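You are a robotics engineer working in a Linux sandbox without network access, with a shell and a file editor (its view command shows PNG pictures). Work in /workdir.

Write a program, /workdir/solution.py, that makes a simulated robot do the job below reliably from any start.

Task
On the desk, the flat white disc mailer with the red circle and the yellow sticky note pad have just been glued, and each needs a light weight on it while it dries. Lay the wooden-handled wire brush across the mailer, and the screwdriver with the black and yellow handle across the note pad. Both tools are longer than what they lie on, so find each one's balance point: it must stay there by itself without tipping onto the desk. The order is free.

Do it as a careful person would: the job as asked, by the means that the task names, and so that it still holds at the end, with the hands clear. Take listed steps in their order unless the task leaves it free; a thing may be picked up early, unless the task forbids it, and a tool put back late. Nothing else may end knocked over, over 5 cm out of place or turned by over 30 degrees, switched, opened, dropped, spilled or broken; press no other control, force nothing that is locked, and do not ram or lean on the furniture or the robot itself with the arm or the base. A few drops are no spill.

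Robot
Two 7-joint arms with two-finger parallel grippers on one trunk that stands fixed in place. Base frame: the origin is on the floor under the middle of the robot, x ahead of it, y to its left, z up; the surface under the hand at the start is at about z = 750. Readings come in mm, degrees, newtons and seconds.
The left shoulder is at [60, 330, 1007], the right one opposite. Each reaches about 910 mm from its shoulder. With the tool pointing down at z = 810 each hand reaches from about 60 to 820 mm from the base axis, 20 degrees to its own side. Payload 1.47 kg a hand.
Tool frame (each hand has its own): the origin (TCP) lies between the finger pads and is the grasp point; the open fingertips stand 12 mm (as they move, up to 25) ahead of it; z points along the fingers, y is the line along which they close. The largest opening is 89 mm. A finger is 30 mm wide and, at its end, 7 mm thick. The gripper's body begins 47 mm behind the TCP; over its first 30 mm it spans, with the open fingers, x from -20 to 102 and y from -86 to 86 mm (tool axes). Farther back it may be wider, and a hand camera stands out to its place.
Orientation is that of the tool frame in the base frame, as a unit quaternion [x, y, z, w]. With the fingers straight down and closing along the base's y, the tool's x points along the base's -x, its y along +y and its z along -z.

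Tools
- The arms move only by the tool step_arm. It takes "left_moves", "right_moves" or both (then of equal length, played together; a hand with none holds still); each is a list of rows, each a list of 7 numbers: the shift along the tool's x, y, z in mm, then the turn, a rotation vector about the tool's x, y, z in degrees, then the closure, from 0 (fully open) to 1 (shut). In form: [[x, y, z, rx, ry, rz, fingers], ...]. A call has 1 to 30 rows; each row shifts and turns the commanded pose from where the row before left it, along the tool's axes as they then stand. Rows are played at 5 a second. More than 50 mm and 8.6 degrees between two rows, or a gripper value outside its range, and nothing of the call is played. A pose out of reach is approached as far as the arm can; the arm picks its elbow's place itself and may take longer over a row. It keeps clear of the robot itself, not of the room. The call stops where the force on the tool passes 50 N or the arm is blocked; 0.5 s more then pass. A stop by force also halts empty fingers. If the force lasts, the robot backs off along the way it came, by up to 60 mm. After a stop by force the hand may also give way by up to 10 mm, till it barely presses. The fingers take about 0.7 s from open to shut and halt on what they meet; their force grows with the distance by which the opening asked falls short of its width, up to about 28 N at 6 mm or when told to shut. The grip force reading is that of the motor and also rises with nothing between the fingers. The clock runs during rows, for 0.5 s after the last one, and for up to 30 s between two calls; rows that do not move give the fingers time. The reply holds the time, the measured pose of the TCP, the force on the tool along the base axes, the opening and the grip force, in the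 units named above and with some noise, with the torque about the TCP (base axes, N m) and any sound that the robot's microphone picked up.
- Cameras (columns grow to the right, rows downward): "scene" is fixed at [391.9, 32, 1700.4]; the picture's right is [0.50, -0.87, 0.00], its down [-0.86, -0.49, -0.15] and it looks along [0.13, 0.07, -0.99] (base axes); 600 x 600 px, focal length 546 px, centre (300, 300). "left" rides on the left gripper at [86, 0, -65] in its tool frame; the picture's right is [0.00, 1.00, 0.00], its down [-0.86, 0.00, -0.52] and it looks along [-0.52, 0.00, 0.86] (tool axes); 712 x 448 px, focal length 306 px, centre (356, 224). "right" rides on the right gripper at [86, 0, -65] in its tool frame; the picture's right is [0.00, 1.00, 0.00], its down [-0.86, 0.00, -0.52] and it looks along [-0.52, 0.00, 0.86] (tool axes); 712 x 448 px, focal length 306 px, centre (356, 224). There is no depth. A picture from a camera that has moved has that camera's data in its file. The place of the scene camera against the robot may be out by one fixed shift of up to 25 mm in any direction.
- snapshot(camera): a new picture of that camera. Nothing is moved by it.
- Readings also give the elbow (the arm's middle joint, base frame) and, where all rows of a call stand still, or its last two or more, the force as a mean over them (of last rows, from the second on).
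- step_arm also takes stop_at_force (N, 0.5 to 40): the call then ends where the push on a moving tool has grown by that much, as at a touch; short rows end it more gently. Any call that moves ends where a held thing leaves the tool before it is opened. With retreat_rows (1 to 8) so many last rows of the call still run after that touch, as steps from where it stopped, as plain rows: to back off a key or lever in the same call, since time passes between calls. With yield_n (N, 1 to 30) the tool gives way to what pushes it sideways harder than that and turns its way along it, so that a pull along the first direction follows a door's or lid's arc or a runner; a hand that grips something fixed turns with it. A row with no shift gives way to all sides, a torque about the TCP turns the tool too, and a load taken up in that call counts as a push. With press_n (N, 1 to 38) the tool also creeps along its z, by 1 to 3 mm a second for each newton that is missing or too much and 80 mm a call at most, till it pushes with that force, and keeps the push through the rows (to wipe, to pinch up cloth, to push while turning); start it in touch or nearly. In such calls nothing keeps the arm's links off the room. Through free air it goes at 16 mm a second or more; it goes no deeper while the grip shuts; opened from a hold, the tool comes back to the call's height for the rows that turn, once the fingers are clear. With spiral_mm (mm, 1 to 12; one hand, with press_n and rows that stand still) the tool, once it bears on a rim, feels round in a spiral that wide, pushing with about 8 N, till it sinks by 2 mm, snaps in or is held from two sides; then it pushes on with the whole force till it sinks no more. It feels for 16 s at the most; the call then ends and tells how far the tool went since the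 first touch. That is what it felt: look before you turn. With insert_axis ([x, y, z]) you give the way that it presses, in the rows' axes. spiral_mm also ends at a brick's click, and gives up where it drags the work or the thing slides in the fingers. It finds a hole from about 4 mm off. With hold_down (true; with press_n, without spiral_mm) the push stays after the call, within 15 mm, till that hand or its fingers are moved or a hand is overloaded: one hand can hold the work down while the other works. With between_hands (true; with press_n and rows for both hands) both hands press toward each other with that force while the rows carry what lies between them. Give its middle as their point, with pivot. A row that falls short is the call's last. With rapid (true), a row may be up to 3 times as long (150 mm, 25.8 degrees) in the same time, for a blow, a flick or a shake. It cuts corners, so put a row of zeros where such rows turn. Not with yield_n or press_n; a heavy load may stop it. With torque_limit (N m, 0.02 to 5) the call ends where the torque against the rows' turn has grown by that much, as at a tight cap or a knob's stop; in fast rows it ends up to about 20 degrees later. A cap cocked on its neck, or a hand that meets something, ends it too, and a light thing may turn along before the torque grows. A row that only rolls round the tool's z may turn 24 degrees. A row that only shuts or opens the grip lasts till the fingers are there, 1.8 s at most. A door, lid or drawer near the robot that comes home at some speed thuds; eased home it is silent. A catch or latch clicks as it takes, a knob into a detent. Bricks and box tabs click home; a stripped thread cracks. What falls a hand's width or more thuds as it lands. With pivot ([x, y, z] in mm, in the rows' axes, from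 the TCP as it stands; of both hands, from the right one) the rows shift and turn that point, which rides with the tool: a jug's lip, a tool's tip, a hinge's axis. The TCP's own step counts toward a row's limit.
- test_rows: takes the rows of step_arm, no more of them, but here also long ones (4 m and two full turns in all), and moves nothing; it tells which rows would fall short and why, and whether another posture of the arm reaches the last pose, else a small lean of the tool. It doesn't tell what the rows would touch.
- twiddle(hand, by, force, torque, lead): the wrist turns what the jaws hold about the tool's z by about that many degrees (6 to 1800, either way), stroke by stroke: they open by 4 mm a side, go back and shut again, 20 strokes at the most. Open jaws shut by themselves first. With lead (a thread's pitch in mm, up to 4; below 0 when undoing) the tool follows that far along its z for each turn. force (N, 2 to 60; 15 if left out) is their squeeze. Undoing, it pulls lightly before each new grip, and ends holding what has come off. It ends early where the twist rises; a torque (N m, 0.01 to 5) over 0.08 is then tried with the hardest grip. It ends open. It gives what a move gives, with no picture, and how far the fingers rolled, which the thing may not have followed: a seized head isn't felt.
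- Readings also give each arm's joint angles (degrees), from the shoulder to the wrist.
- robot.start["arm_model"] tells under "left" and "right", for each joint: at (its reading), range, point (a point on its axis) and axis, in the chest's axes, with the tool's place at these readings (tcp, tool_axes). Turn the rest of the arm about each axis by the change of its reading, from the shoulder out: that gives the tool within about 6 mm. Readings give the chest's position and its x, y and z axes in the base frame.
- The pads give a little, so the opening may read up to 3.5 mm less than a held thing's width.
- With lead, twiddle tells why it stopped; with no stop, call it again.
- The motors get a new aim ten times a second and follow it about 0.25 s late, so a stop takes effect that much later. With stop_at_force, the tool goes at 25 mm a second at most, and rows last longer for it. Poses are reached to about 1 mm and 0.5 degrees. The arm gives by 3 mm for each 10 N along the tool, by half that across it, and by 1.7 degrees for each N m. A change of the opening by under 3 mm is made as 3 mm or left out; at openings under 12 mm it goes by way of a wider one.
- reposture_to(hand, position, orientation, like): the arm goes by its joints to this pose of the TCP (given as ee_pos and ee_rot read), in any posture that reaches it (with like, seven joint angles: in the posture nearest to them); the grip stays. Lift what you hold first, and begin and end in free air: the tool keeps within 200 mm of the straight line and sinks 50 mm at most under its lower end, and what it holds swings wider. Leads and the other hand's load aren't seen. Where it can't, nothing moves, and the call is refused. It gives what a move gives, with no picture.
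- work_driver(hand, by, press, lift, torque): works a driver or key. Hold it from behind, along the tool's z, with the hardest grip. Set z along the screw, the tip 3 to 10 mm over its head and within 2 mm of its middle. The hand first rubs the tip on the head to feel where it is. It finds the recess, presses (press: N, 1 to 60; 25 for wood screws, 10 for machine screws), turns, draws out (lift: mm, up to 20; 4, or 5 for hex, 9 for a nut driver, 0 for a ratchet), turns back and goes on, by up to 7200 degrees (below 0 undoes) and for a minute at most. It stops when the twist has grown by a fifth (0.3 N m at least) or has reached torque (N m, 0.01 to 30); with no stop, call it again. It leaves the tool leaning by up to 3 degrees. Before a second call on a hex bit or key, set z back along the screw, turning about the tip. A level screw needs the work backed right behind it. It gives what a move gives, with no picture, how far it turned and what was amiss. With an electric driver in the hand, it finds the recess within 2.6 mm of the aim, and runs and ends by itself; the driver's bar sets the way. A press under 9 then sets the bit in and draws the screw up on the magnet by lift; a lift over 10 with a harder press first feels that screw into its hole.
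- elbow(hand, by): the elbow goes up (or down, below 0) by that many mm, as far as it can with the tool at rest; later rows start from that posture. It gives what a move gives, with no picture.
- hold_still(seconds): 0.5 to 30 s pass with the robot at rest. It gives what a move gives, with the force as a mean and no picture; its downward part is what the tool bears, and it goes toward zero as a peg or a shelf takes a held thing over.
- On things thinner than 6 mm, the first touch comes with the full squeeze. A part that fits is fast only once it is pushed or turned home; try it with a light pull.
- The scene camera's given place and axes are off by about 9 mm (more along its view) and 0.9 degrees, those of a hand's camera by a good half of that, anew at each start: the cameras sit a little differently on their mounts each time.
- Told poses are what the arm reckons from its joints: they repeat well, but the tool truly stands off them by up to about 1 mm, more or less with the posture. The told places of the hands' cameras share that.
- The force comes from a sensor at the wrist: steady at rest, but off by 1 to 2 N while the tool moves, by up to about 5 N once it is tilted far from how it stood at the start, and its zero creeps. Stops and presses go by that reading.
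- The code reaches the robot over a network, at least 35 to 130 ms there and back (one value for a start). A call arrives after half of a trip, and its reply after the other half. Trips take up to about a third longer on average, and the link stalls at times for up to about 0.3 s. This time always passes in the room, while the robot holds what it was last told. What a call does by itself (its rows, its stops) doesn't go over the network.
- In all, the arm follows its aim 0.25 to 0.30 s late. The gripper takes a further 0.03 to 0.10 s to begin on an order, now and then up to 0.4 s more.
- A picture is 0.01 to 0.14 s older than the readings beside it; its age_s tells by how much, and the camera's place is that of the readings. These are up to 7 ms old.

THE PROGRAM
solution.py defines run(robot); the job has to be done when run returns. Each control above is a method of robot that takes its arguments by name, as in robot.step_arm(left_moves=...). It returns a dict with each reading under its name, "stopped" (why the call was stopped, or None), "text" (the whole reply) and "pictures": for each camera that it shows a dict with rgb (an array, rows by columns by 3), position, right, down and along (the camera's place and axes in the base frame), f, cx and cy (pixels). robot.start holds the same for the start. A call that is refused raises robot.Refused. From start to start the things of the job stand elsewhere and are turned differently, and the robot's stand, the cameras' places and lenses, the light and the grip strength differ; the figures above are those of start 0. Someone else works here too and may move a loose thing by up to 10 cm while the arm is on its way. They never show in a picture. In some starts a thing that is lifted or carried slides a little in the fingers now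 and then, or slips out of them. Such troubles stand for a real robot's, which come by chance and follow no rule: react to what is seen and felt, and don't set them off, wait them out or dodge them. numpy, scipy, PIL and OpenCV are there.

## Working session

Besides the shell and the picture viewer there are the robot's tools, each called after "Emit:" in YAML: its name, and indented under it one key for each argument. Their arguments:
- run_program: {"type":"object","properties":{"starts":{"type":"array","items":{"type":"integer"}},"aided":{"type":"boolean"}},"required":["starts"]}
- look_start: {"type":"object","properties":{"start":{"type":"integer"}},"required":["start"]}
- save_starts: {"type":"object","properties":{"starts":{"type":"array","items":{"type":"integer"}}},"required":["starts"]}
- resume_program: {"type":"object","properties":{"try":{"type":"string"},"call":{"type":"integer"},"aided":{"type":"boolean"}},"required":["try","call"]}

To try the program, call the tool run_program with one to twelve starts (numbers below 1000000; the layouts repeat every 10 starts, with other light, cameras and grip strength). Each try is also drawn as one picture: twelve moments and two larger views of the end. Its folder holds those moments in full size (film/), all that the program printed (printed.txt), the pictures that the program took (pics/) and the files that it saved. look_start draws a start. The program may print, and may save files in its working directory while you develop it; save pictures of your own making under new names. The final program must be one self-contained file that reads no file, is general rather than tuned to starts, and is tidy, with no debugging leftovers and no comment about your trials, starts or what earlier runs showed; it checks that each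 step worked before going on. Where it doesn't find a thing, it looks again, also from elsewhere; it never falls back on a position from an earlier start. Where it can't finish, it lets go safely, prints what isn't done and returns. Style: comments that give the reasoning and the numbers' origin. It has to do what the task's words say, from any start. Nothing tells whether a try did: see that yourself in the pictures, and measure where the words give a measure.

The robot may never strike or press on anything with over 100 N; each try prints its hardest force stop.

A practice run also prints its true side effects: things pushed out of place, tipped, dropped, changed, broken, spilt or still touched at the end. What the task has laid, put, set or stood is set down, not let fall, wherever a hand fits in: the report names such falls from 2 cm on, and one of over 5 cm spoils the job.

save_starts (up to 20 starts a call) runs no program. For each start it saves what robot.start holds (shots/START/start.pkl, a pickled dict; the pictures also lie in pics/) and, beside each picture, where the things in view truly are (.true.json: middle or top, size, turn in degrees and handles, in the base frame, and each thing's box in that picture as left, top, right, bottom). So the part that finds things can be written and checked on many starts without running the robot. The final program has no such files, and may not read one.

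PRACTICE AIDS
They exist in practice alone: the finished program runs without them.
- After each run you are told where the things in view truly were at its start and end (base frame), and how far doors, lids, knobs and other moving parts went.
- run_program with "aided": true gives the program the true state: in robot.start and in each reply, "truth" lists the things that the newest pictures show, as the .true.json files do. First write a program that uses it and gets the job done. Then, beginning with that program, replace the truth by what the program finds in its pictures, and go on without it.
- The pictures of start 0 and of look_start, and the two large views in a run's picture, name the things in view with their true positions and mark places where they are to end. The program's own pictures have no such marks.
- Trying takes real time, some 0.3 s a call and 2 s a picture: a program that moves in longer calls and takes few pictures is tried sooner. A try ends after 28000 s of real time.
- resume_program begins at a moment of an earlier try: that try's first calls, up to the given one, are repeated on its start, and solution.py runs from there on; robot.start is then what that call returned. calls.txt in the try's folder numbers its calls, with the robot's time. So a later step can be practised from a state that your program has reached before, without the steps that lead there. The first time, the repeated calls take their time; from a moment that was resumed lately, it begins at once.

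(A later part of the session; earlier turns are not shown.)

```bash
cd /workdir && wc dev/*.py && cat dev/build.sh && cat dev/wrap.py
```

```text
   53   176  3234 dev/base.py
   46   140  2599 dev/calib.py
   15    58   888 dev/data.py
    8    35   377 dev/fit1.py
   22   105  1510 dev/fit2.py
   26   141  1741 dev/fit3.py
  966  5697 45464 dev/main.py
   14    51   867 dev/sheet.py
   24    89  1503 dev/t_fing.py
   15    76  1076 dev/t_plan.py
   14    58   807 dev/t_scene.py
  285  1711 13402 dev/vis.py
   46   202  2781 dev/wrap.py
 1534  8539 76249 total
cat /workdir/dev/main.py /workdir/dev/wrap.py $1 > /workdir/solution.py


# ======================= development logging =======================
import pickle as _pk, time as _tm, sys as _sys
_LOG=open('log.txt','w'); _T={}; _SHOTS=[]
_N={'screwdriver':'flat screwdriver','note pad':'sticky note pad','wire brush':'wire brush','disc mailer':'disc mailer'}
def _log(*a): print(*a,file=_LOG); _LOG.flush()
def _fmt(t):
    if t is None: return 'None'
    s=f'{t.shape.name}{"*" if t.shape in FALLEN_BRUSHES else ""} {t.position.round(1)} {t.yaw:.1f} s={t.score:.2f}'
    u=_T.get(_N.get(t.shape.name))
    if u: s+=f' ERR {((t.position-u["centre"])@rot_z(u["yaw"]))[:2].round(1)} {wrap(t.yaw-u["yaw"]):.1f} tilt {u["tilt"]}'
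    return s
class _Proxy:
    def __init__(s,r): s.r=r; s.start=r.start; s.Refused=r.Refused; s.last=r.start; s.note(r.start)
    def note(s,rep):
        if 'left_ee_pos' in rep: s.last=rep
        t=rep.get('truth') or []
        for x in (t['things'] if isinstance(t,dict) else t): _T[x['name']]=x
    def __getattr__(s,n):
        def call(**k):
            rep=getattr(s.r,n)(**k); s.note(rep); f=_sys._getframe(1); st=[]
            while f and f.f_code.co_name not in('work','run'): st.append(f.f_code.co_name); f=f.f_back
            tag='/'.join(x for x in st[::-1] if x not in('lay','play'))
            if n=='snapshot':
                _log('  snap',len(_SHOTS),k['camera'],tag)
                _SHOTS.append(dict(tag=tag,cam=k['camera'],pic=rep['pictures'][k['camera']],truth=dict(_T),state={a:v for a,v in s.last.items() if a.startswith(('left','right'))}))
            else:
                h=k.get('hand') or ('left' if 'left_moves' in k else 'right'); r=rep
                _log('   ',r['t'],h[0],tag,r[h+'_ee_pos'],'F',r[h+'_wrist_force'],'w',r[h+'_grip_width'],np.round(r[h+'_joint angles']).astype(int).tolist(),(r['stopped'] or '')[:110])
            return rep
        return call
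def _spy(owner,name,fmt):
    f=getattr(owner,name) if owner else globals()[name]
    def g(*a,**k):
        t=_tm.process_time(); r=f(*a,**k); _log('#',name,fmt(r,*a),f'({_tm.process_time()-t:.1f}s)'); return r
    setattr(owner,name,g) if owner else globals().__setitem__(name,g)
_spy(None,'find',lambda r,v,s,*a:_fmt(r) if r else s.name+' None')
_spy(None,'choose',lambda r,*a:f'{tuple(r[0])} -> {r[1].tool.position.round()} {wrap(r[1].tool.yaw):.0f} h={r[1].height:.0f} cost={r[1].cost:.0f}'+(f' slant {slant_on_pad(r[1].tool,a[1]):.0f}' if a[1].shape is PAD else ''))
_spy(Worker,'find_curl',lambda r,*a:_fmt(r)); _spy(Worker,'sight_base',lambda r,*a:_fmt(r))
_spy(None,'lies_well',lambda r,t,b:f'{r} {b.local(t.balance_point()).round(1)}')
_spy(Arm,'measure_mount',lambda r,a:f'{a.hand} {a.mount_error.round(1)}')
_run=run
def run(robot):
    try: _run(_Proxy(robot))
    finally: _pk.dump(_SHOTS,open('shots.pkl','wb'))
```

```bash
cd /workdir && sed -n 1,520p dev/main.py
```

```text
"""Lay the screwdriver across the sticky note pad and the wire brush across the disc mailer.

Each thing is a small 3-D model whose outline is fitted to the pictures: the scene camera tells
roughly where it is, a hand camera exactly. A tool is gripped near its balance point, carried
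low, set down by touch with that point over its base, and looked at again once it is free.
Things may be moved or slip, so each is looked at just before the hand commits to it, and a job
that goes wrong begins anew from what is then seen.

Lengths are in mm, angles in degrees, forces in N; places are in the base frame unless noted.
"""
from collections import namedtuple
from dataclasses import dataclass, replace
from itertools import product

import cv2
import numpy as np
from scipy.spatial.transform import Rotation

DESK = 750.0
WORK_AREA = ((240, -560), (960, 330))  # corners of the part of the desk that the hands reach
UP = np.array([0.0, 0.0, 1.0])
OPEN = 89.0  # the fingers' largest opening
SIDES = {"left": 1, "right": -1}


class Trouble(Exception):
    """A step did not work; the job has to be looked at anew."""


def rot_z(degrees):
    c, s = np.cos(np.radians(degrees)), np.sin(np.radians(degrees))
    return np.array([[c, -s, 0], [s, c, 0], [0, 0, 1]])


def rot_y(degrees):
    c, s = np.cos(np.radians(degrees)), np.sin(np.radians(degrees))
    return np.array([[c, 0, s], [0, 1, 0], [-s, 0, c]])


def wrap(degrees):
    return (degrees + 180) % 360 - 180


def ramp(x, zero, one):
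    return np.clip((x - zero) / (one - zero), 0, 1)


def grid(*reaches):
    """All combinations of nine even steps within each of the reaches."""
    steps = np.meshgrid(*[np.linspace(-reach, reach, 9) for reach in reaches])
    return np.stack(steps, -1).reshape(-1, len(reaches))


# ---------------------------------------------------------------------------------------------
# Models. Sizes are measured on the things. A model's origin is under its middle, z is up, and a
# tool's x runs from its handle to its working end.

# A convex piece. One without colour only takes up room; a higher layer is drawn over a lower.
Part = namedtuple("Part", "colour points layer", defaults=[0])


@dataclass(eq=False)
class Shape:
    name: str
    parts: list
    twins: tuple = (0,)        # turns about `middle` that only its exact outline tells apart
    middle: tuple = (0, 0, 0)  # the middle of what shows well in a picture
    top: float = 0             # of a base: the height of the face that bears the tool
    balance: float = 0         # of a tool: the x at which it tips over an edge
    grips: tuple = ()          # of a tool: (x, width) of places with parallel sides
    grip_height: float = 0     # of a tool: the TCP's height over its underside


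def box(xs, ys, zs):
    return np.array(list(product(xs, ys, zs)), float)


def circle(radius):
    angles = np.radians(np.arange(0, 360, 15))
    return radius * np.c_[np.cos(angles), np.sin(angles)]


def oval_bar(*profile):
    """A piece of the screwdriver from (x, half width) pairs; it is 31 high where 33 wide."""
    return np.array([(x, y, 15.5 + 0.93 * z) for x, radius in profile for y, z in circle(radius)])


def wooden_bar(*profile):
    """A piece of the brush from (x, half width) pairs: 14 thick, bevelled, on 26 mm bristles."""
    section = ((2, 26), (0, 28), (0, 37), (3, 40))
    return np.vstack([box([x], (bevel - half, half - bevel), [z])
                      for x, half in profile for bevel, z in section])


def on_its_side(brush, side):
    """The brush as it may lie after a fall; its 14 mm handle is then the place to hold it."""
    roll = Rotation.from_euler("x", 90 * side, degrees=True)
    parts = [Part(part.colour or "black", roll.apply(part.points - 33 * UP) + 15 * UP)
             for part in brush.parts]
    return replace(brush, parts=parts, grips=((-20, 14), (-55, 14)), grip_height=29)


# The steel shaft outweighs most of the handle, so the screwdriver balances at its collar. The
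# fingertips stand 23 mm ahead of the TCP: at a height of 29 they clear the desk by 6.
SCREWDRIVER = Shape("screwdriver", [
    Part("yellow", oval_bar((-107, 4), (-105.5, 8), (-103, 12), (-99, 15), (-94, 16.5), (-89, 16.5))),
    Part("black", oval_bar((-89, 16.5), (-45, 16), (-35, 14.5), (-22, 12.5))),
    Part("yellow", oval_bar((-22, 12.5), (-5, 13), (0, 11.5), (3, 7))),
    Part(None, oval_bar((3, 3), (107, 3)))],
    twins=(0, 180), middle=(-52, 0, 0), balance=-12, grips=((-42, 33),), grip_height=29)

# The brush stands on its bristles, and their steel draws its balance point into the head.
BRUSH = Shape("wire brush", [
    Part("wood", wooden_bar((-133, 4), (-129, 9), (-122, 11.5), (-60, 10.5), (-8, 9))),
    Part("wood", wooden_bar((-8, 9), (15, 14.5), (22, 15), (119, 15), (128, 11.5), (133, 5))),
    Part(None, box((12, 122), (-11, 11), (0, 26)), -1)],
    twins=(0, 180), balance=35, grips=((35, 30), (-25, 21), (-55, 21), (-85, 22)), grip_height=42)
FALLEN_BRUSHES = [on_its_side(BRUSH, side) for side in (1, -1)]

MAILER = Shape("disc mailer", [
    Part("white", box((-75, 75), (-75, 75), (0, 12))),
    Part("white", box((-75, 75), (-75, 75), [12]), 1),
    Part("red", np.array([(25 + x, y, 12) for x, y in circle(32)]), 2)], top=12)

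# The pad's top sheet, as (y, z): stuck down along +y, and curled up stiffly toward -y.
SHEET = ((38, 6), (-2, 6), (-13, 7.3), (-25, 11.3), (-36, 18))
PAD = Shape("note pad", [Part("paper", box((-38, 38), (-38, 38), (0, 6)))] + [
    Part("paper", np.array([(x, y, z) for x in (-38, 38) for y, z in strip], float), 1)
    for strip in zip(SHEET, SHEET[1:])], twins=(0, 90, 180, 270), top=6)

# The mixer is only an obstacle. Its red stripe locates the body with its knobs, and the plugs.
MIXER = Shape("mixer", [
    Part("red", box((-7, 7), (-114, 114), [45]), 1),
    Part(None, box((-144, 61), (-118, 118), (0, 55))),
    Part(None, box((15, 110), (-100, 112), (0, 140)))])

JOBS = ((SCREWDRIVER, PAD), (BRUSH, MAILER))


@dataclass(eq=False)
class Thing:
    """A shape at a place, and how well (0 to 1) a picture bears that out."""
    shape: Shape
    position: np.ndarray
    yaw: float
    score: float = 0.0

    @classmethod
    def pinned(cls, shape, local, place, yaw):
        """The shape with its own point `local` at `place`."""
        return cls(shape, place - rot_z(yaw) @ local, yaw)

    def at(self, local):
        return self.position + np.asarray(local, float) @ rot_z(self.yaw).T

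    def local(self, place):
        return (place - self.position) @ rot_z(self.yaw)

    def balance_point(self):
        return self.at((self.shape.balance, 0, 0))

    def parts(self):
        return [part._replace(points=self.at(part.points)) for part in self.shape.parts]


def finger_parts(position, rotation, opening):
    """Both fingers: 30 x 7 mm plates with round corners, and the links behind them."""
    tip = np.interp(opening, (0, 33, 67, OPEN), (24, 23, 18, 12))  # they swing forward to shut
    parts = []
    for side in (-1, 1):
        def span(near, far):
            return side * (opening / 2 + np.array([near, far]))
        plate = np.vstack([box((-x, x), span(0, 7), [tip - z])
                           for x, z in ((11, 0), (13.8, 1.2), (15, 4), (15, 44))])
        rib = box((-10, 10), span(5, 14), (tip - 12, tip - 60))
        link = box((-14, 14), span(0, 45), (tip - 38, tip - 70))
        parts += [Part(colour, position + points @ rotation.T)
                  for colour, points in (("black", plate), (None, rib), (None, link))]
    return parts


# ---------------------------------------------------------------------------------------------
# Seeing

# Ranges of log(red / green), of log(green / blue) and of green. The ratios don't depend on the
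# light's strength, and the ranges leave room for a camera's colour cast.
COLOURS = {
    "paper": ((-0.08, 0.11), (0.30, 0.75), (45, 255)),
    "white": ((-0.06, 0.16), (-0.05, 0.19), (80, 255)),
    "red": ((0.45, 2.0), (-0.12, 0.12), (5, 255)),
    "yellow": ((0.10, 0.30), (0.58, 1.5), (45, 255)),
    "black": ((-0.03, 0.18), (0.0, 0.20), (10, 130)),
    "wood": ((0.20, 0.37), (0.26, 0.48), (60, 255))}

# Scores: a thing in plain view reaches 0.4 to 0.7, grain and glare on the desk stay near 0.1.
FOUND, PLAIN = 0.25, 0.45


def grown(mask, radius):
    return cv2.dilate(mask, cv2.getStructuringElement(cv2.MORPH_ELLIPSE, (2 * radius + 1,) * 2))


def sample(image, pixels):
    return cv2.remap(image, np.float32(pixels), None, cv2.INTER_LINEAR)


class View:
    """A picture with its camera. `clear` is 1 where nothing known stands in the way."""

    def __init__(self, picture, shift=0.0):
        self.position = np.asarray(picture["position"], float) + shift
        self.axes = np.array([picture[key] for key in ("right", "down", "along")], float)
        self.f = picture["f"]
        self.centre = np.array([picture["cx"], picture["cy"]]) - 0.5
        self.rgb = cv2.GaussianBlur(np.float32(picture["rgb"]), (0, 0), 0.8)
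        # Edges are judged against the brightness around them, so that they count in shade too.
        self.light = cv2.blur(cv2.dilate(self.rgb.max(2), np.ones((11, 11))), (5, 5))
        self.clear = np.ones(self.rgb.shape[:2], np.float32)
        self.likenesses = {}

    def project(self, points):
        local = (points - self.position) @ self.axes.T
        return self.centre + self.f * local[..., :2] / np.maximum(local[..., 2:], 5)

    def scale(self, point):
        """Pixels per mm at that point."""
        return self.f / np.linalg.norm(point - self.position)

    def hull(self, points):
        pixels = np.float32(self.project(points))
        order = cv2.convexHull(pixels, returnPoints=False)[:, 0]
        return points[order], pixels[order]

    def mask(self, parts):
        mask = np.zeros(self.clear.shape, np.uint8)
        for part in parts:
            cv2.fillConvexPoly(mask, np.int32(np.round(self.hull(part.points)[1])), 1)
        return mask

    def hide(self, parts):
        self.clear[grown(self.mask(parts), 4) > 0] = 0

    def likeness(self, colour):
        """For each pixel, how well (0 to 1) it matches the colour."""
        if colour not in self.likenesses:
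            (a0, a1), (b0, b1), (g0, g1) = COLOURS[colour]
            logs, green = np.log(self.rgb + 10), self.rgb[..., 1]
            a, b = logs[..., 0] - logs[..., 1], logs[..., 1] - logs[..., 2]
            # Overexposure pales every colour, and turns the pad plain white.
            washed = ramp(green, 190, 245)
            a0, b0 = a0 - 0.15 * washed, b0 - (0.3 if colour == "paper" else 0.15) * washed
            self.likenesses[colour] = np.float32(
                ramp(a, a0 - 0.08, a0) * ramp(a, a1 + 0.08, a1)
                * ramp(b, b0 - 0.1, b0) * ramp(b, b1 + 0.1, b1)
                * ramp(green, 0.6 * g0, g0) * ramp(green, 1.3 * g1, g1))
        return self.likenesses[colour]

    def contrast(self, pixels, offsets):
        """The change of colour across each pixel, as a share of the brightness there."""
        step = sample(self.rgb, pixels + offsets) - sample(self.rgb, pixels - offsets)
        return np.abs(step).mean(-1) / (sample(self.light, pixels) + 25)


def outline(view, parts, spacing=3.0):
    """Points on the parts' visible outline, with their outward normals in the picture."""
    hulls = [view.hull(part.points) for part in parts]
    points, normals, colours = [], [], []
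    for part, (corners, pixels) in zip(parts, hulls):
        if part.colour is None:
            continue
        covers = [hull[1] for other, hull in zip(parts, hulls)
                  if other is not part and other.layer >= part.layer]
        sides, drawn = np.roll(corners, -1, 0) - corners, np.roll(pixels, -1, 0) - pixels
        lengths = np.linalg.norm(sides, axis=1)
        ends = np.cumsum(lengths)
        along = np.arange(spacing / 2, ends[-1], spacing)
        k = np.searchsorted(ends, along)
        spots = corners[k] + sides[k] * (1 - (ends[k] - along) / lengths[k])[:, None]
        outward = drawn[k, ::-1] * (1, -1) / (np.linalg.norm(drawn[k], axis=1)[:, None] + 1e-9)
        for spot, normal, beside in zip(spots, outward, view.project(spots) + outward):
            if all(cv2.pointPolygonTest(cover, beside.tolist(), False) < 0 for cover in covers):
                points.append(spot)
                normals.append(normal)
                colours.append(part.colour)
    return np.array(points), np.array(normals), np.array(colours)


def edge_evidence(view, points, normals, colours, span):
    """For rows of outline points: how much each lies on an edge that runs its way and has its
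    colour inside, and whether it can be seen at all."""
    pixels, across = view.project(points), span * normals
    along = across[:, ::-1] * (1, -1)
    strength = np.maximum(view.contrast(pixels, across) - view.contrast(pixels, along) / 2, 0)
    strength /= strength + 0.15  # saturates, so that a few harsh edges can't outvote the rest
    inner, outer = pixels - across - normals, pixels + across + normals
    for colour in set(colours):
        own, likeness = colours == colour, view.likeness(colour)
        strength[:, own] *= ((0.4 + 0.6 * sample(likeness, inner[:, own]))
                             * (1 - 0.3 * sample(likeness, outer[:, own])))
    seen = sample(view.clear, inner) * sample(view.clear, outer) > 0.99
    return strength * seen, seen


def agreement(view, thing):
    """How well the thing's outline and colours agree with the picture, from 0 to 1."""
    parts = thing.parts()
    points, normals, colours = outline(view, parts)
    span = max(1.5, view.scale(thing.position))
    strength, seen = edge_evidence(view, points[None], normals, colours, span)
    edges = strength.sum() / max(seen.sum(), 0.4 * seen.size)  # a mere glimpse proves little
    shares, covered = [], view.clear == 0
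    for colour in dict.fromkeys(part.colour for part in reversed(parts) if part.colour):
        area = (view.mask([part for part in parts if part.colour == colour]) > 0) & ~covered
        covered |= area
        if area.sum() > 20:
            shares.append(view.likeness(colour)[area].mean())
    return float(edges * np.mean(shares)) if shares else 0.0


def refine(view, thing):
    """Shift and turn the thing, in ever finer steps, till its outline lies on the picture's edges."""
    radius = max(np.abs(part.points).max() for part in thing.shape.parts if part.colour)
    for reach in (6, 2.5, 0.8):
        steps = grid(reach, reach, np.degrees(reach / radius))
        turns = Rotation.from_euler("z", steps[:, 2:], degrees=True).as_matrix()
        places = thing.position + steps * (1, 1, 0)
        points, normals, colours = outline(view, thing.parts())
        moved = (points - thing.position) @ turns.transpose(0, 2, 1) + places[:, None]
        span = max(1.2, 0.3 * reach * view.scale(thing.position))
        strength, seen = edge_evidence(view, moved, normals, colours, span)
        # Hidden points count as middling, and of equal fits the nearest wins.
        best = np.argmax(np.where(seen, strength, 0.25).mean(1) - 1e-4 * np.abs(steps).sum(1))
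        thing = Thing(thing.shape, places[best], wrap(thing.yaw + steps[best, 2]))
    return replace(thing, score=agreement(view, thing))


def rough_matches(view, shape, area, floor, count=3, cell=3.0):
    """The places in the area where the shape's colours, seen from above, match best."""
    parts = [part for part in shape.parts if part.colour]
    corners = np.vstack([part.points for part in parts])
    half = int(np.linalg.norm(corners[:, :2], axis=1).max() / cell) + 6
    xs, ys = (np.arange(low - half * cell, high + half * cell, cell) for low, high in zip(*area))
    heights = np.full((len(ys), len(xs)), floor + corners[:, 2].mean())
    pixels = view.project(np.stack([*np.meshgrid(xs, ys), heights], -1))
    colours = list(dict.fromkeys(part.colour for part in parts))
    # What can't be seen is 0, between a match (0.6) and a mismatch (-0.4).
    plans = [sample((view.likeness(colour) - 0.4) * view.clear, pixels) for colour in colours]
    yaws = np.arange(0.0, 90 if shape is PAD else 360, 6)
    scores = np.zeros((len(yaws), len(ys), len(xs)), np.float32)
    for score, yaw in zip(scores, yaws):
        labels = np.zeros((2 * half + 1,) * 2, np.uint8)
        for part in parts:
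            cells = np.int32(np.round((part.points @ rot_z(yaw).T)[:, :2] / cell + half))
            cv2.fillConvexPoly(labels, cv2.convexHull(cells), colours.index(part.colour) + 1)
        for label, (colour, plan) in enumerate(zip(colours, plans), 1):
            inside = np.float32(labels == label)
            around = grown(inside, 4) - inside
            kernel = inside / inside.sum() - around / around.sum()
            weight = 0.4 if colour == "black" else 1  # black says little on a dark desk
            score += weight * cv2.filter2D(plan, -1, kernel, borderType=cv2.BORDER_CONSTANT)
    scores = scores[:, half:-half, half:-half]
    best = scores.max(0)
    for _ in range(count):
        row, column = np.unravel_index(best.argmax(), best.shape)
        place = np.array([xs[column + half], ys[row + half], floor])
        yield Thing(shape, place, yaws[scores[:, row, column].argmax()])
        cv2.circle(best, (int(column), int(row)), int(40 / cell), -9, -1)


def twins(thing):
    middle = thing.shape.middle
    return [Thing.pinned(thing.shape, middle, thing.at(middle), thing.yaw + turn)
            for turn in thing.shape.twins]


def find(view, shape, hint=None):
    """The best fit of the shape, or None. With a hint, only the desk around that is searched:
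    100 mm that it may have been moved, and 40 for the cameras' errors."""
    area = (hint.position[:2] - 140, hint.position[:2] + 140) if hint else WORK_AREA
    floor = hint.position[2] if hint else DESK

    def fits(roughs):
        return [refine(view, twin) for rough in roughs for twin in twins(rough)]

    found = fits(rough_matches(view, shape, area, floor)) + fits([hint] if hint else [])
    if shape is BRUSH and max(fit.score for fit in found) < PLAIN:
        for fallen in FALLEN_BRUSHES:
            found += fits(rough_matches(view, fallen, area, floor, count=1))
    best = max(found, key=lambda fit: fit.score)
    if shape is MIXER:
        best.yaw = wrap(2 * best.yaw) / 2  # the stripe looks the same both ways; the knobs face us
    return best if best.score > FOUND else None


# ---------------------------------------------------------------------------------------------
# Planning

class Pose(namedtuple("Pose", "position turn lean")):
    """A hand that points down. `turn` is the direction of its camera's side; `lean` tips the
    fingers toward that side, about the line along which they close."""

    def rotation(self):
        return rot_z(self.turn) @ rot_y(-self.lean) @ np.diag([1, -1, -1])

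    def shifted(self, shift):
        return self._replace(position=self.position + shift)

    def at_height(self, z):
        return self.shifted((z - self.position[2]) * UP)


class Grasp(namedtuple("Grasp", "hand x width flip lean")):
    """A hold across a tool at its `x`; `flip` is 180 with the camera on the handle's side."""

    def pose(self, tool):
        return Pose(tool.at((self.x, 0, tool.shape.grip_height)), tool.yaw + self.flip, self.lean)


# Where a tool could be laid, the height of its underside on the way there, and what that costs.
Rest = namedtuple("Rest", "tool height cost")

HOVER = 50  # over a grasp: the fingertips clear the tool, and the camera sees all around it


def shoulder(hand):
    return np.array([60, 330 * SIDES[hand], 1007.0])


def heading(hand, position):
    x, y, _ = position - shoulder(hand)
    return np.degrees(np.arctan2(y, x))


def twist(hand, pose):
    """About what the last joint reads: 0 with the camera away from the shoulder, ends at 175."""
    return wrap(pose.turn - heading(hand, pose.position))


def spare_reach(hand, pose):
    """How far the arm is from full stretch. By the arm's model the wrist joint lies 247 mm behind
    the TCP and 76 toward the shoulder, and at most 649 from the shoulder."""
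    axis = pose.rotation()[:, 2]
    flange = pose.position - 247 * axis - shoulder(hand)
    outward = flange - (flange @ axis) * axis
    return 649 - np.linalg.norm(flange - 76 * outward / np.linalg.norm(outward))


def within_reach(hand, pose):
    """A pose to look from, drawn toward the shoulder as far as need be."""
    inward = -rot_z(heading(hand, pose.position))[:, 0]
    while spare_reach(hand, pose) < 20:
        pose = pose.shifted(10 * inward)
    return pose


def gap(points, part):
    """The least distance, seen from above, of the points from the part; below 0 inside it."""
    hull = cv2.convexHull(np.float32(part.points[:, :2]))
    return -max(cv2.pointPolygonTest(hull, point, True) for point in points[:, :2].tolist())


def footprint(shape):
    """Points round a tool, about 15 mm apart."""
    points = []
    for part in shape.parts:
        hull = cv2.approxPolyDP(cv2.convexHull(np.float32(part.points[:, :2])), 1.0, True)[:, 0]
        for a, b in zip(hull, np.roll(hull, -1, 0)):
            points.extend(np.linspace(a, b, int(np.linalg.norm(b - a) / 15) + 1, endpoint=False))
    return np.c_[points, np.zeros(len(points))]


def slant_on_pad(tool, pad):
    """By how much the screwdriver's tip is turned toward the curl, from lying alongside it."""
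    return np.degrees(np.arcsin(np.sin(np.radians(pad.yaw - tool.yaw))))


def is_over(tool, base):
    return np.abs(base.local(tool.balance_point())[:2]).max() < base.shape.parts[0].points.max()


def lies_well(tool, base):
    """Whether the tool's balance point is well inside the base's flat face, clear of any curl."""
    x, y, _ = base.local(tool.balance_point())
    if base.shape is PAD:
        return abs(x) < 26 and 0 < y < 28 and -24 < slant_on_pad(tool, base) < 50
    return max(abs(x), abs(y)) < 40


def places_on(base, shape):
    """Ways to lay the tool across its base, each with a cost."""
    if base.shape is MAILER:
        for yaw in range(0, 360, 10):
            yield Thing.pinned(shape, (shape.balance, 0, 0), base.at(MAILER.top * UP), yaw), 0
        return
    # On the curl the handle would roll or tip onto the desk, so it goes alongside, down the
    # middle of the flat strip (y from -14 to 38). The thin shaft can be turned farther toward the
    # curl than the thick butt. Only the handle bears, and it ends 15 mm past the balance point,
    # so that point goes 6 mm past the pad's middle; up to 14 more either way still leave it 18
    # from the edge.
    for slant, end, slide in product((-15, -5, 5, 15, 25, 35, 42), (1, -1), (0, -7, 7, -14, 14)):
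        yaw = base.yaw + 90 - end * (90 + slant)
        spot = base.at((slide, 13 + abs(slant) / 14, PAD.top))
        cost = ((slant - 10) / 7) ** 2 + (slide / 3) ** 2
        yield Thing.pinned(shape, (shape.balance - 6, 0, 0), spot, yaw), cost


def rests(tool, base, others):
    """Where the tool can be laid: on its base or, as a last resort, on the desk on the way there,
    where another grasp or the other hand can take it over."""
    way = (base.position - tool.balance_point()) * (1, 1, 0)
    foot = np.array([*tool.position[:2], DESK])
    places = list(places_on(base, tool.shape))
    places += [(Thing(tool.shape, foot + share * way, tool.yaw), 600 - 200 * share)
               for share in (0, 0.15, 0.3, 0.45, 0.6)]
    rim = footprint(tool.shape)
    around = [part for other in others for part in other.parts()]
    for place, cost in places:
        obstacles = around if is_over(place, base) else around + base.parts()
        room = min((gap(place.at(rim), part) for part in obstacles), default=np.inf)
        cost += 0.5 * np.clip(18 - room, 0, 60) ** 2  # touching costs 160, 12 mm overlap 450
```

```bash
cd /workdir && sed -n 520,970p dev/main.py
```

```text
        cost += 0.5 * np.clip(18 - room, 0, 60) ** 2  # touching costs 160, 12 mm overlap 450
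        # Carried 13 mm over whatever it passes, a tool that slips falls no farther than it must.
        swept = np.vstack([Thing(tool.shape, tool.position + t * (place.position - tool.position),
                                 tool.yaw + t * wrap(place.yaw - tool.yaw)).at(rim[::2])
                           for t in np.linspace(0, 1, 9)])
        height = 13 + max([DESK + MAILER.top] + [part.points[:, 2].max() for part in around + base.parts()
                                                 if gap(swept, part) < 25])
        yield Rest(place, height, cost + 0.5 * (height - DESK) + 0.08 * abs(wrap(place.yaw - tool.yaw)))


def strain(grasp, tool, tall_parts):
    """What it costs the arm to hold the tool there and to hover over it; infinite if it can't."""
    pose = grasp.pose(tool)
    spare = spare_reach(grasp.hand, pose.shifted(HOVER * UP))
    wrist = abs(twist(grasp.hand, pose))
    if spare < 8 or wrist > 145:
        return np.inf
    body = pose.position + box((-20, 40, 102), (-75, 0, 75), [0]) @ rot_z(pose.turn).T
    crowding = sum(max(0, 10 - gap(body, part)) for part in tall_parts)
    return max(0, 25 - spare) + 0.3 * max(0, wrist - 90) + 2 * crowding


def all_grasps(tool):
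    """A lean lengthens the reach; beyond 24 degrees the wrist would come down to the high desk."""
    return [Grasp(hand, x, width, flip, lean) for hand, (x, width), flip, lean
            in product(SIDES, tool.shape.grips, (0, 180), (0, 8, 16, 24))]


def choose(tool, base, others, grasps):
    """The cheapest pair of a grasp and a place to lay the tool."""
    tall_parts = [part for other in others for part in other.parts()
                  if part.points[:, 2].max() > DESK + 70]  # the gripper's body begins at 76
    options = sorted(rests(tool, base, others), key=lambda rest: rest.cost)
    best, least = None, np.inf
    for grasp in grasps:
        # Held away from its balance point, a tool pries at the fingers.
        lever = abs(grasp.x - tool.shape.balance)
        picking = strain(grasp, tool, tall_parts) + 0.04 * grasp.lean ** 2 + 0.3 * lever
        start = grasp.pose(tool)
        for rest in options:
            if picking + rest.cost >= least:
                break
            end = grasp.pose(rest.tool)
            swing = heading(grasp.hand, end.position) - heading(grasp.hand, start.position)
            if abs(twist(grasp.hand, end) - twist(grasp.hand, start) + swing) > 180:
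                continue  # the wrist would have to turn the tool the long way round
            cost = picking + rest.cost + strain(grasp, rest.tool, tall_parts)
            if cost < least:
                best, least = (grasp, rest), cost
    if best is None:
        raise Trouble(f"the {tool.shape.name} is out of reach")
    return best


# ---------------------------------------------------------------------------------------------
# Moving

# A touch: well above the 1 to 2 N by which the force reading is off while the hand moves.
TOUCH = 4.0


class Arm:
    """One arm with its fingers and its camera."""

    def __init__(self, robot, hand):
        self.robot, self.hand, self.readings = robot, hand, robot.start
        self.opening = OPEN
        self.mount_error = np.zeros(3)
        self.parked = False
        side = SIDES[hand]
        # Parked, the arm is out of the scene camera's view of the desk and its own camera faces
        # the floor. It comes in through `gate`, well above and beside the high desk on the left
        # (top at z = 955). The joint angles are those of the postures with the elbow on top.
        self.home = Pose(np.array([280.0, 450 * side, 1080]), -60 * side, 0), (-29, -43, 0, 134, 0, 89, -89)
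        self.gate = Pose(np.array([470.0, 100 * side, 1030]), -29 * side, 0), (29, 0, 0, 108, 0, 72, 0)

    def read(self, name):
        return self.readings[f"{self.hand}_{name}"]

    def frame(self):
        return np.array(self.read("ee_pos"), float), Rotation.from_quat(self.read("ee_rot")).as_matrix()

    def pose(self):
        """The measured pose, its turn counted the way the last joint is wound."""
        position, rotation = self.frame()
        x, y, z = rotation[:, 0]
        wound = heading(self.hand, position) + SIDES[self.hand] * self.read("joint angles")[6]
        return Pose(position, wound + wrap(np.degrees(np.arctan2(y, x)) - wound), np.degrees(np.arcsin(z)))

    def holds(self):
        return self.opening == 0 and self.read("grip_width") > 8

    def play(self, steps, **limits):
        """Play rows of any number at the present opening; tell why they stopped, if they did."""
        rows = [[*map(float, step), 1 - self.opening / OPEN] for step in steps]
        for first in range(0, len(rows), 30):
            self.readings = self.robot.step_arm(**{f"{self.hand}_moves": rows[first:first + 30]}, **limits)
            if self.readings["stopped"]:
                return self.readings["stopped"]
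        return None

    def steps_to(self, goal, pace):
        """A straight way at `pace` mm a row, and two still rows in which the arm catches up."""
        start, rotation = self.pose(), self.frame()[1]
        way = goal.position - start.position
        turn = heading(self.hand, goal.position) + twist(self.hand, goal) - start.turn
        lean = goal.lean - start.lean
        count = int(max(np.linalg.norm(way) / pace, np.hypot(turn, lean) / min(7, 2 + pace / 6))) + 1
        steps = []
        for share in np.arange(1, count + 1) / count:
            after = Pose(None, start.turn + share * turn, start.lean + share * lean).rotation()
            spin = Rotation.from_matrix(rotation.T @ after).as_rotvec(degrees=True)
            steps.append([*(way / count) @ rotation, *spin])
            rotation = after
        return steps + [[0] * 6] * 2

    def move(self, goal, pace=35):
        if self.parked:
            self.reposture(*self.gate)
            self.parked = False
        stopped = self.play(self.steps_to(goal, pace))
        if stopped or np.linalg.norm(self.pose().position - goal.position) > 6:
            raise Trouble(f"the {self.hand} hand did not arrive ({stopped or 'out of reach'})")

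    def lower(self, goal, pace):
        """Go down until a touch or the goal; tell how far above the goal that left the hand."""
        self.play(self.steps_to(goal, pace), stop_at_force=TOUCH)
        return self.pose().position[2] - goal.position[2]

    def grip(self, opening):
        self.opening = opening
        self.play([[0] * 6] * 2)

    def reposture(self, pose, joints):
        orientation = Rotation.from_matrix(pose.rotation()).as_quat()
        self.readings = self.robot.reposture_to(hand=self.hand, position=pose.position.tolist(),
                                                orientation=orientation.tolist(), like=list(joints))
        if self.readings["stopped"]:
            raise Trouble(f"the {self.hand} arm was stopped ({self.readings['stopped']})")

    def rise(self, height):
        """Go straight up to that height, or as nearly straight as the reach allows."""
        pose = self.pose()
        if pose.position[2] < height - 5:
            self.play(self.steps_to(within_reach(self.hand, pose.at_height(height)), 25))

    def park(self):
        if not self.parked:
            self.rise(DESK + 200)
            self.opening = OPEN
            self.play(self.steps_to(self.gate[0], 35))
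            self.reposture(*self.home)
            self.parked = True

    def prepare(self):
        """Park from the start pose, and find where the camera really sits."""
        self.rise(self.home[0].position[2])
        self.reposture(*self.home)
        self.parked = True
        self.measure_mount()

    def look(self):
        picture = self.robot.snapshot(camera=self.hand)["pictures"][self.hand]
        position, rotation = self.frame()
        view = View(picture, rotation @ self.mount_error)
        view.hide(finger_parts(position, rotation, self.read("grip_width")))
        return view

    def measure_mount(self):
        """The camera sits some 5 mm off its told place. Find the shift that puts the fingers'
        outlines where the picture shows them."""
        view, (position, rotation) = self.look(), self.frame()
        axes = rot_y(45)  # rows: two across the line of sight to the fingertips, one along it
        best = 0.4  # fingers against a plain ground fit with 0.5 or more
        for guess in product((-8, 0, 8), (-8, 0, 8), [0]):
            error = guess @ axes
            for reach, span in ((4, 3), (1.5, 1.5), (0.5, 1.2)):
                fingers = finger_parts(position - rotation @ error, rotation, self.read("grip_width"))
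                points, normals, _ = outline(view, fingers, 1.5)
                steps = grid(reach, reach, 3 * reach) @ axes
                pixels = view.project(points - (steps @ rotation.T)[:, None])
                fits = np.tanh(5 * view.contrast(pixels, span * normals)).mean(1)
                error = error + steps[fits.argmax()]
            if fits.max() > best:
                best, self.mount_error = fits.max(), error


# ---------------------------------------------------------------------------------------------
# The job

LOOK_HEIGHT = DESK + 220  # the fingers stay above the high desk and the mixer's leads
LOOK_LEAN = 20            # turns the slanted hand camera to look nearly straight down


class Worker:
    def __init__(self, robot):
        self.robot = robot
        self.arms = {hand: Arm(robot, hand) for hand in SIDES}
        self.known = {}  # by name, where each thing was last seen

    def note(self, thing):
        if thing:
            self.known[thing.shape.name] = thing
        return thing

    def others(self, *things):
        names = [thing.shape.name for thing in things]
        return [thing for name, thing in self.known.items() if name not in names]

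    def use(self, hand):
        """That arm, with the other one out of its way."""
        for arm in self.arms.values():
            if arm.hand != hand:
                arm.park()
        return self.arms[hand]

    def scene(self):
        return View(self.robot.snapshot(camera="scene")["pictures"]["scene"])

    def search(self, view, shapes):
        """Note those of the shapes that the view shows. Each one found is then blanked out, so
        that it neither spoils the fit of what it lies on nor passes for something else."""
        for shape in shapes:
            thing = self.note(find(view, shape))
            if thing:
                view.hide(part for part in thing.parts() if part.colour)

    def survey(self):
        """Look over the desk with both arms out of the way."""
        for arm in self.arms.values():
            arm.park()
        self.known = {name: thing for name, thing in self.known.items() if thing.shape is MIXER}
        self.search(self.scene(), [SCREWDRIVER, BRUSH, MAILER, PAD] + [MIXER] * (not self.known))

    def look_down(self, arm, place, turn=None):
        turn = heading(arm.hand, place) if turn is None else turn
        arm.rise(DESK + 150)
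        arm.opening = OPEN
        arm.move(within_reach(arm.hand, Pose(place, turn, LOOK_LEAN).at_height(LOOK_HEIGHT)))
        return arm.look()

    def inspect(self, hand, shape, turn=None):
        """Find the thing with a hand camera: where it was last seen, else all over the desk."""
        hint = self.known.get(shape.name)
        if hint:
            thing = find(self.look_down(self.use(hand), hint.at(shape.middle), turn), shape, hint)
            if thing:
                return self.note(thing)
        for y, x in product((-380, -130, 100), (400, 640)):
            arm = self.use("left" if y > 0 else "right")
            hint = find(self.look_down(arm, np.array([x, y, DESK])), shape)
            thing = hint and find(self.look_down(arm, hint.at(shape.middle)), shape, hint)
            if thing:
                return self.note(thing)
        raise Trouble(f"the {shape.name} is nowhere to be seen")

    def inspect_mixer(self):
        """A tool may have to lie closer to the mixer than the scene camera can tell."""
        hint = self.known.get(MIXER.name)
        if hint:
            arm = self.use("left" if hint.position[1] > 0 else "right")
            self.note(find(self.look_down(arm, hint.at((-90, 0, 0)), 0), MIXER, hint))

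    def find_curl(self, arm, pad):
        """Which of the pad's sides is curled shows only from close by and at a slant. Look from
        one side after another till one answer fits clearly best."""
        options, totals = twins(pad), np.zeros(4)
        for aside in (0, 70, -70):
            turn = heading(arm.hand, pad.position) + aside
            pose = within_reach(arm.hand, Pose(pad.position + rot_z(turn) @ (35, 0, 85), turn, 0))
            arm.move(pose)
            view = arm.look()
            if SCREWDRIVER.name in self.known:
                view.hide(self.known[SCREWDRIVER.name].parts())
            options = [refine(view, option) for option in options]
            if max(option.score for option in options) < FOUND:
                raise Trouble("the note pad is no longer where it was")
            totals += [option.score for option in options]
            if np.diff(np.sort(totals))[-1] > 0.06:
                break
        return self.note(options[totals.argmax()])

    def settle(self, view, tool, base):
        """The tool's fit at the height of what it lies on: its base or the desk."""
        floor = DESK + (base.shape.top if is_over(tool, base) else 0)
        sight = tool.position - view.position
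        place = tool.position + sight * (floor - tool.position[2]) / sight[2]
        return self.note(refine(view, replace(tool, position=place)))

    def pick_up(self, tool, base):
        """Grip the tool and tell how. Hover over it till a look finds it under the fingers."""
        grasp = None
        for _ in range(5):
            if grasp is None or np.isinf(strain(grasp, tool, [])):
                grasp, _ = choose(tool, base, self.others(tool, base), all_grasps(tool))
            arm, hover = self.use(grasp.hand), grasp.pose(tool).shifted(HOVER * UP)
            if np.linalg.norm((arm.pose().position - hover.position)[:2]) > 150:
                self.look_down(arm, hover.position, hover.turn)
            arm.opening = grasp.width + 22
            arm.move(hover, pace=25)
            view = arm.look()
            seen = find(view, tool.shape, tool)
            if seen is None:
                raise Trouble(f"the {tool.shape.name} is no longer where it was")
            seen = self.settle(view, seen, base)
            shift = np.linalg.norm(grasp.pose(seen).position - grasp.pose(tool).position)
            turn, tool = abs(wrap(seen.yaw - tool.yaw)), seen
            if shift < 8 and turn < 5:
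                break
            if shift > 20 or turn > 15:
                grasp = None
        else:
            raise Trouble(f"the {tool.shape.name} is seen in another place at every look")
        if arm.lower(grasp.pose(tool), pace=5) > 7:  # higher, the pads would miss its widest part
            raise Trouble(f"the fingers met something on the way down to the {tool.shape.name}")
        arm.grip(0)
        if abs(arm.read("grip_width") - grasp.width) > 5:
            raise Trouble(f"the fingers did not close on the {tool.shape.name} as planned")
        return grasp, tool

    def carry(self, grasp, tool, goal, height):
        """Take the held tool to above the goal, its underside at that height; tell where it is."""
        arm = self.arms[grasp.hand]
        if height > tool.position[2] + 2:
            arm.move(grasp.pose(tool).shifted((height - tool.position[2]) * UP), pace=7)
        moved = replace(goal, position=np.array([*goal.position[:2], max(height, tool.position[2])]))
        arm.move(grasp.pose(moved), pace=16)
        if not arm.holds():
            raise Trouble(f"the {tool.shape.name} slipped out of the fingers")
        return moved

    def sight_base(self, arm, tool, base):
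        """The base as the hand camera sees it past the held tool, or None."""
        view = arm.look()
        view.hide(tool.parts())
        seen = find(view, base.shape, base)
        if seen:
            # Half hidden, the pad may not show its curl: the side known so far gets a head start.
            fits = [refine(view, twin) for twin in twins(seen)]
            seen = max(fits, key=lambda fit: fit.score + 0.1 * (abs(wrap(fit.yaw - base.yaw)) < 45))
        return self.note(seen)

    def bring(self, grasp, tool, base):
        """Carry the tool till a look finds the base under it; tell where it is to lie."""
        arm, origin = self.arms[grasp.hand], tool
        for _ in range(5):
            _, rest = choose(tool, base, self.others(tool, base), [grasp])
            tool = self.carry(grasp, tool, rest.tool, rest.height)
            if not is_over(rest.tool, base):
                return rest.tool
            seen = self.sight_base(arm, tool, base)
            if seen is None:
                # The hand may hide it, so step back, where the scene camera can see it too.
                tool = self.carry(grasp, tool, origin, rest.height)
                seen = find(self.scene(), base.shape, base) or self.sight_base(arm, tool, base)
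                if seen is None:
                    break
                seen = min(twins(seen), key=lambda twin: abs(wrap(twin.yaw - base.yaw)))
            elif np.linalg.norm(seen.position - base.position) < 7 and abs(wrap(seen.yaw - base.yaw)) < 5:
                return Thing(tool.shape, seen.at(base.local(rest.tool.position)), rest.tool.yaw)
            base = seen
        self.carry(grasp, tool, origin, rest.height)
        return origin

    def let_go(self, arm):
        """Open by only 4 mm a side, since wider the fingers would meet the pad's curl, and rise."""
        arm.grip(min(OPEN, arm.read("grip_width") + 8))
        arm.move(arm.pose().shifted(HOVER * UP), pace=8)

    def set_down(self, grasp, place):
        """Lower the tool till it bears, then let go. Aiming 4 mm too low ensures a touch; at
        1.2 mm a row the stop's delay adds no more than about 5 N."""
        arm, pose = self.arms[grasp.hand], grasp.pose(place)
        arm.lower(pose.at_height(min(arm.pose().position[2], pose.position[2] + 18)), pace=3)
        if arm.lower(pose.shifted(-4 * UP), pace=1.2) > 7:
            # An early touch: a tool that hangs askew is eased level by a second one.
            arm.lower(pose.shifted(-4 * UP), pace=1.2)
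        self.note(place)
        self.let_go(arm)

    def verify(self, arm, tool_shape, base_shape):
        """Look whether the tool lies on its base by itself."""
        hint, base = self.known[tool_shape.name], self.known[base_shape.name]
        view = self.look_down(arm, hint.at(tool_shape.middle), arm.pose().turn)
        tool = find(view, tool_shape, hint)
        if tool:
            view.hide(tool.parts())
        base = self.note(find(view, base_shape, base) and refine(view, base))
        return bool(tool and base and base.score > FOUND and lies_well(self.settle(view, tool, base), base))

    def lay(self, tool_shape, base_shape):
        """One go at one job, from a fresh survey; tells whether the tool then lies well."""
        for shape in (tool_shape, base_shape):
            if shape.name not in self.known:
                self.inspect(None, shape)
        tool, base = self.known[tool_shape.name], self.known[base_shape.name]
        grasp, _ = choose(tool, base, self.others(tool, base), all_grasps(tool))
        base = self.inspect(grasp.hand, base_shape)
        if base_shape is PAD:
            base = self.find_curl(self.use(grasp.hand), base)
        tool = self.inspect(grasp.hand, tool_shape, grasp.pose(tool).turn)
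        if not lies_well(tool, base):
            grasp, tool = self.pick_up(tool, base)
            self.set_down(grasp, self.bring(grasp, tool, base))
        return self.verify(self.use(grasp.hand), tool_shape, base_shape)

    def free_hands(self):
        """After trouble: set down whatever is still held where it is, and get the fingers clear."""
        for arm in self.arms.values():
            if arm.holds():
                arm.lower(arm.pose().at_height(DESK + 25), pace=1.5)  # the fingertips just clear
                self.let_go(arm)
            elif arm.opening == 0:
                arm.rise(DESK + 100)
                arm.grip(OPEN)

    def seems_laid(self, tool_shape, base_shape):
        tool, base = self.known.get(tool_shape.name), self.known.get(base_shape.name)
        return bool(tool and base and is_over(tool, base))

    def work(self):
        """Do the jobs, taking turns after a failure; tell which are left undone."""
        for arm in self.arms.values():
            arm.prepare()
        self.survey()
        self.inspect_mixer()
        undone = list(JOBS)
        for _ in range(10):
            job = undone.pop(0)
            try:
                if not self.lay(*job):
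                    raise Trouble(f"the {job[0].name} does not lie well yet")
            except (Trouble, self.robot.Refused) as trouble:
                print(f"Looking again: {trouble}.")
                undone.append(job)
                self.free_hands()
            self.survey()
            undone += [job for job in JOBS if job not in undone and not self.seems_laid(*job)]
            if not undone:
                break
        return undone


def run(robot):
    undone = Worker(robot).work()
    for tool, base in JOBS:
        print(f"{'Not done' if (tool, base) in undone else 'Done'}: the {tool.name} across the {base.name}.")
```

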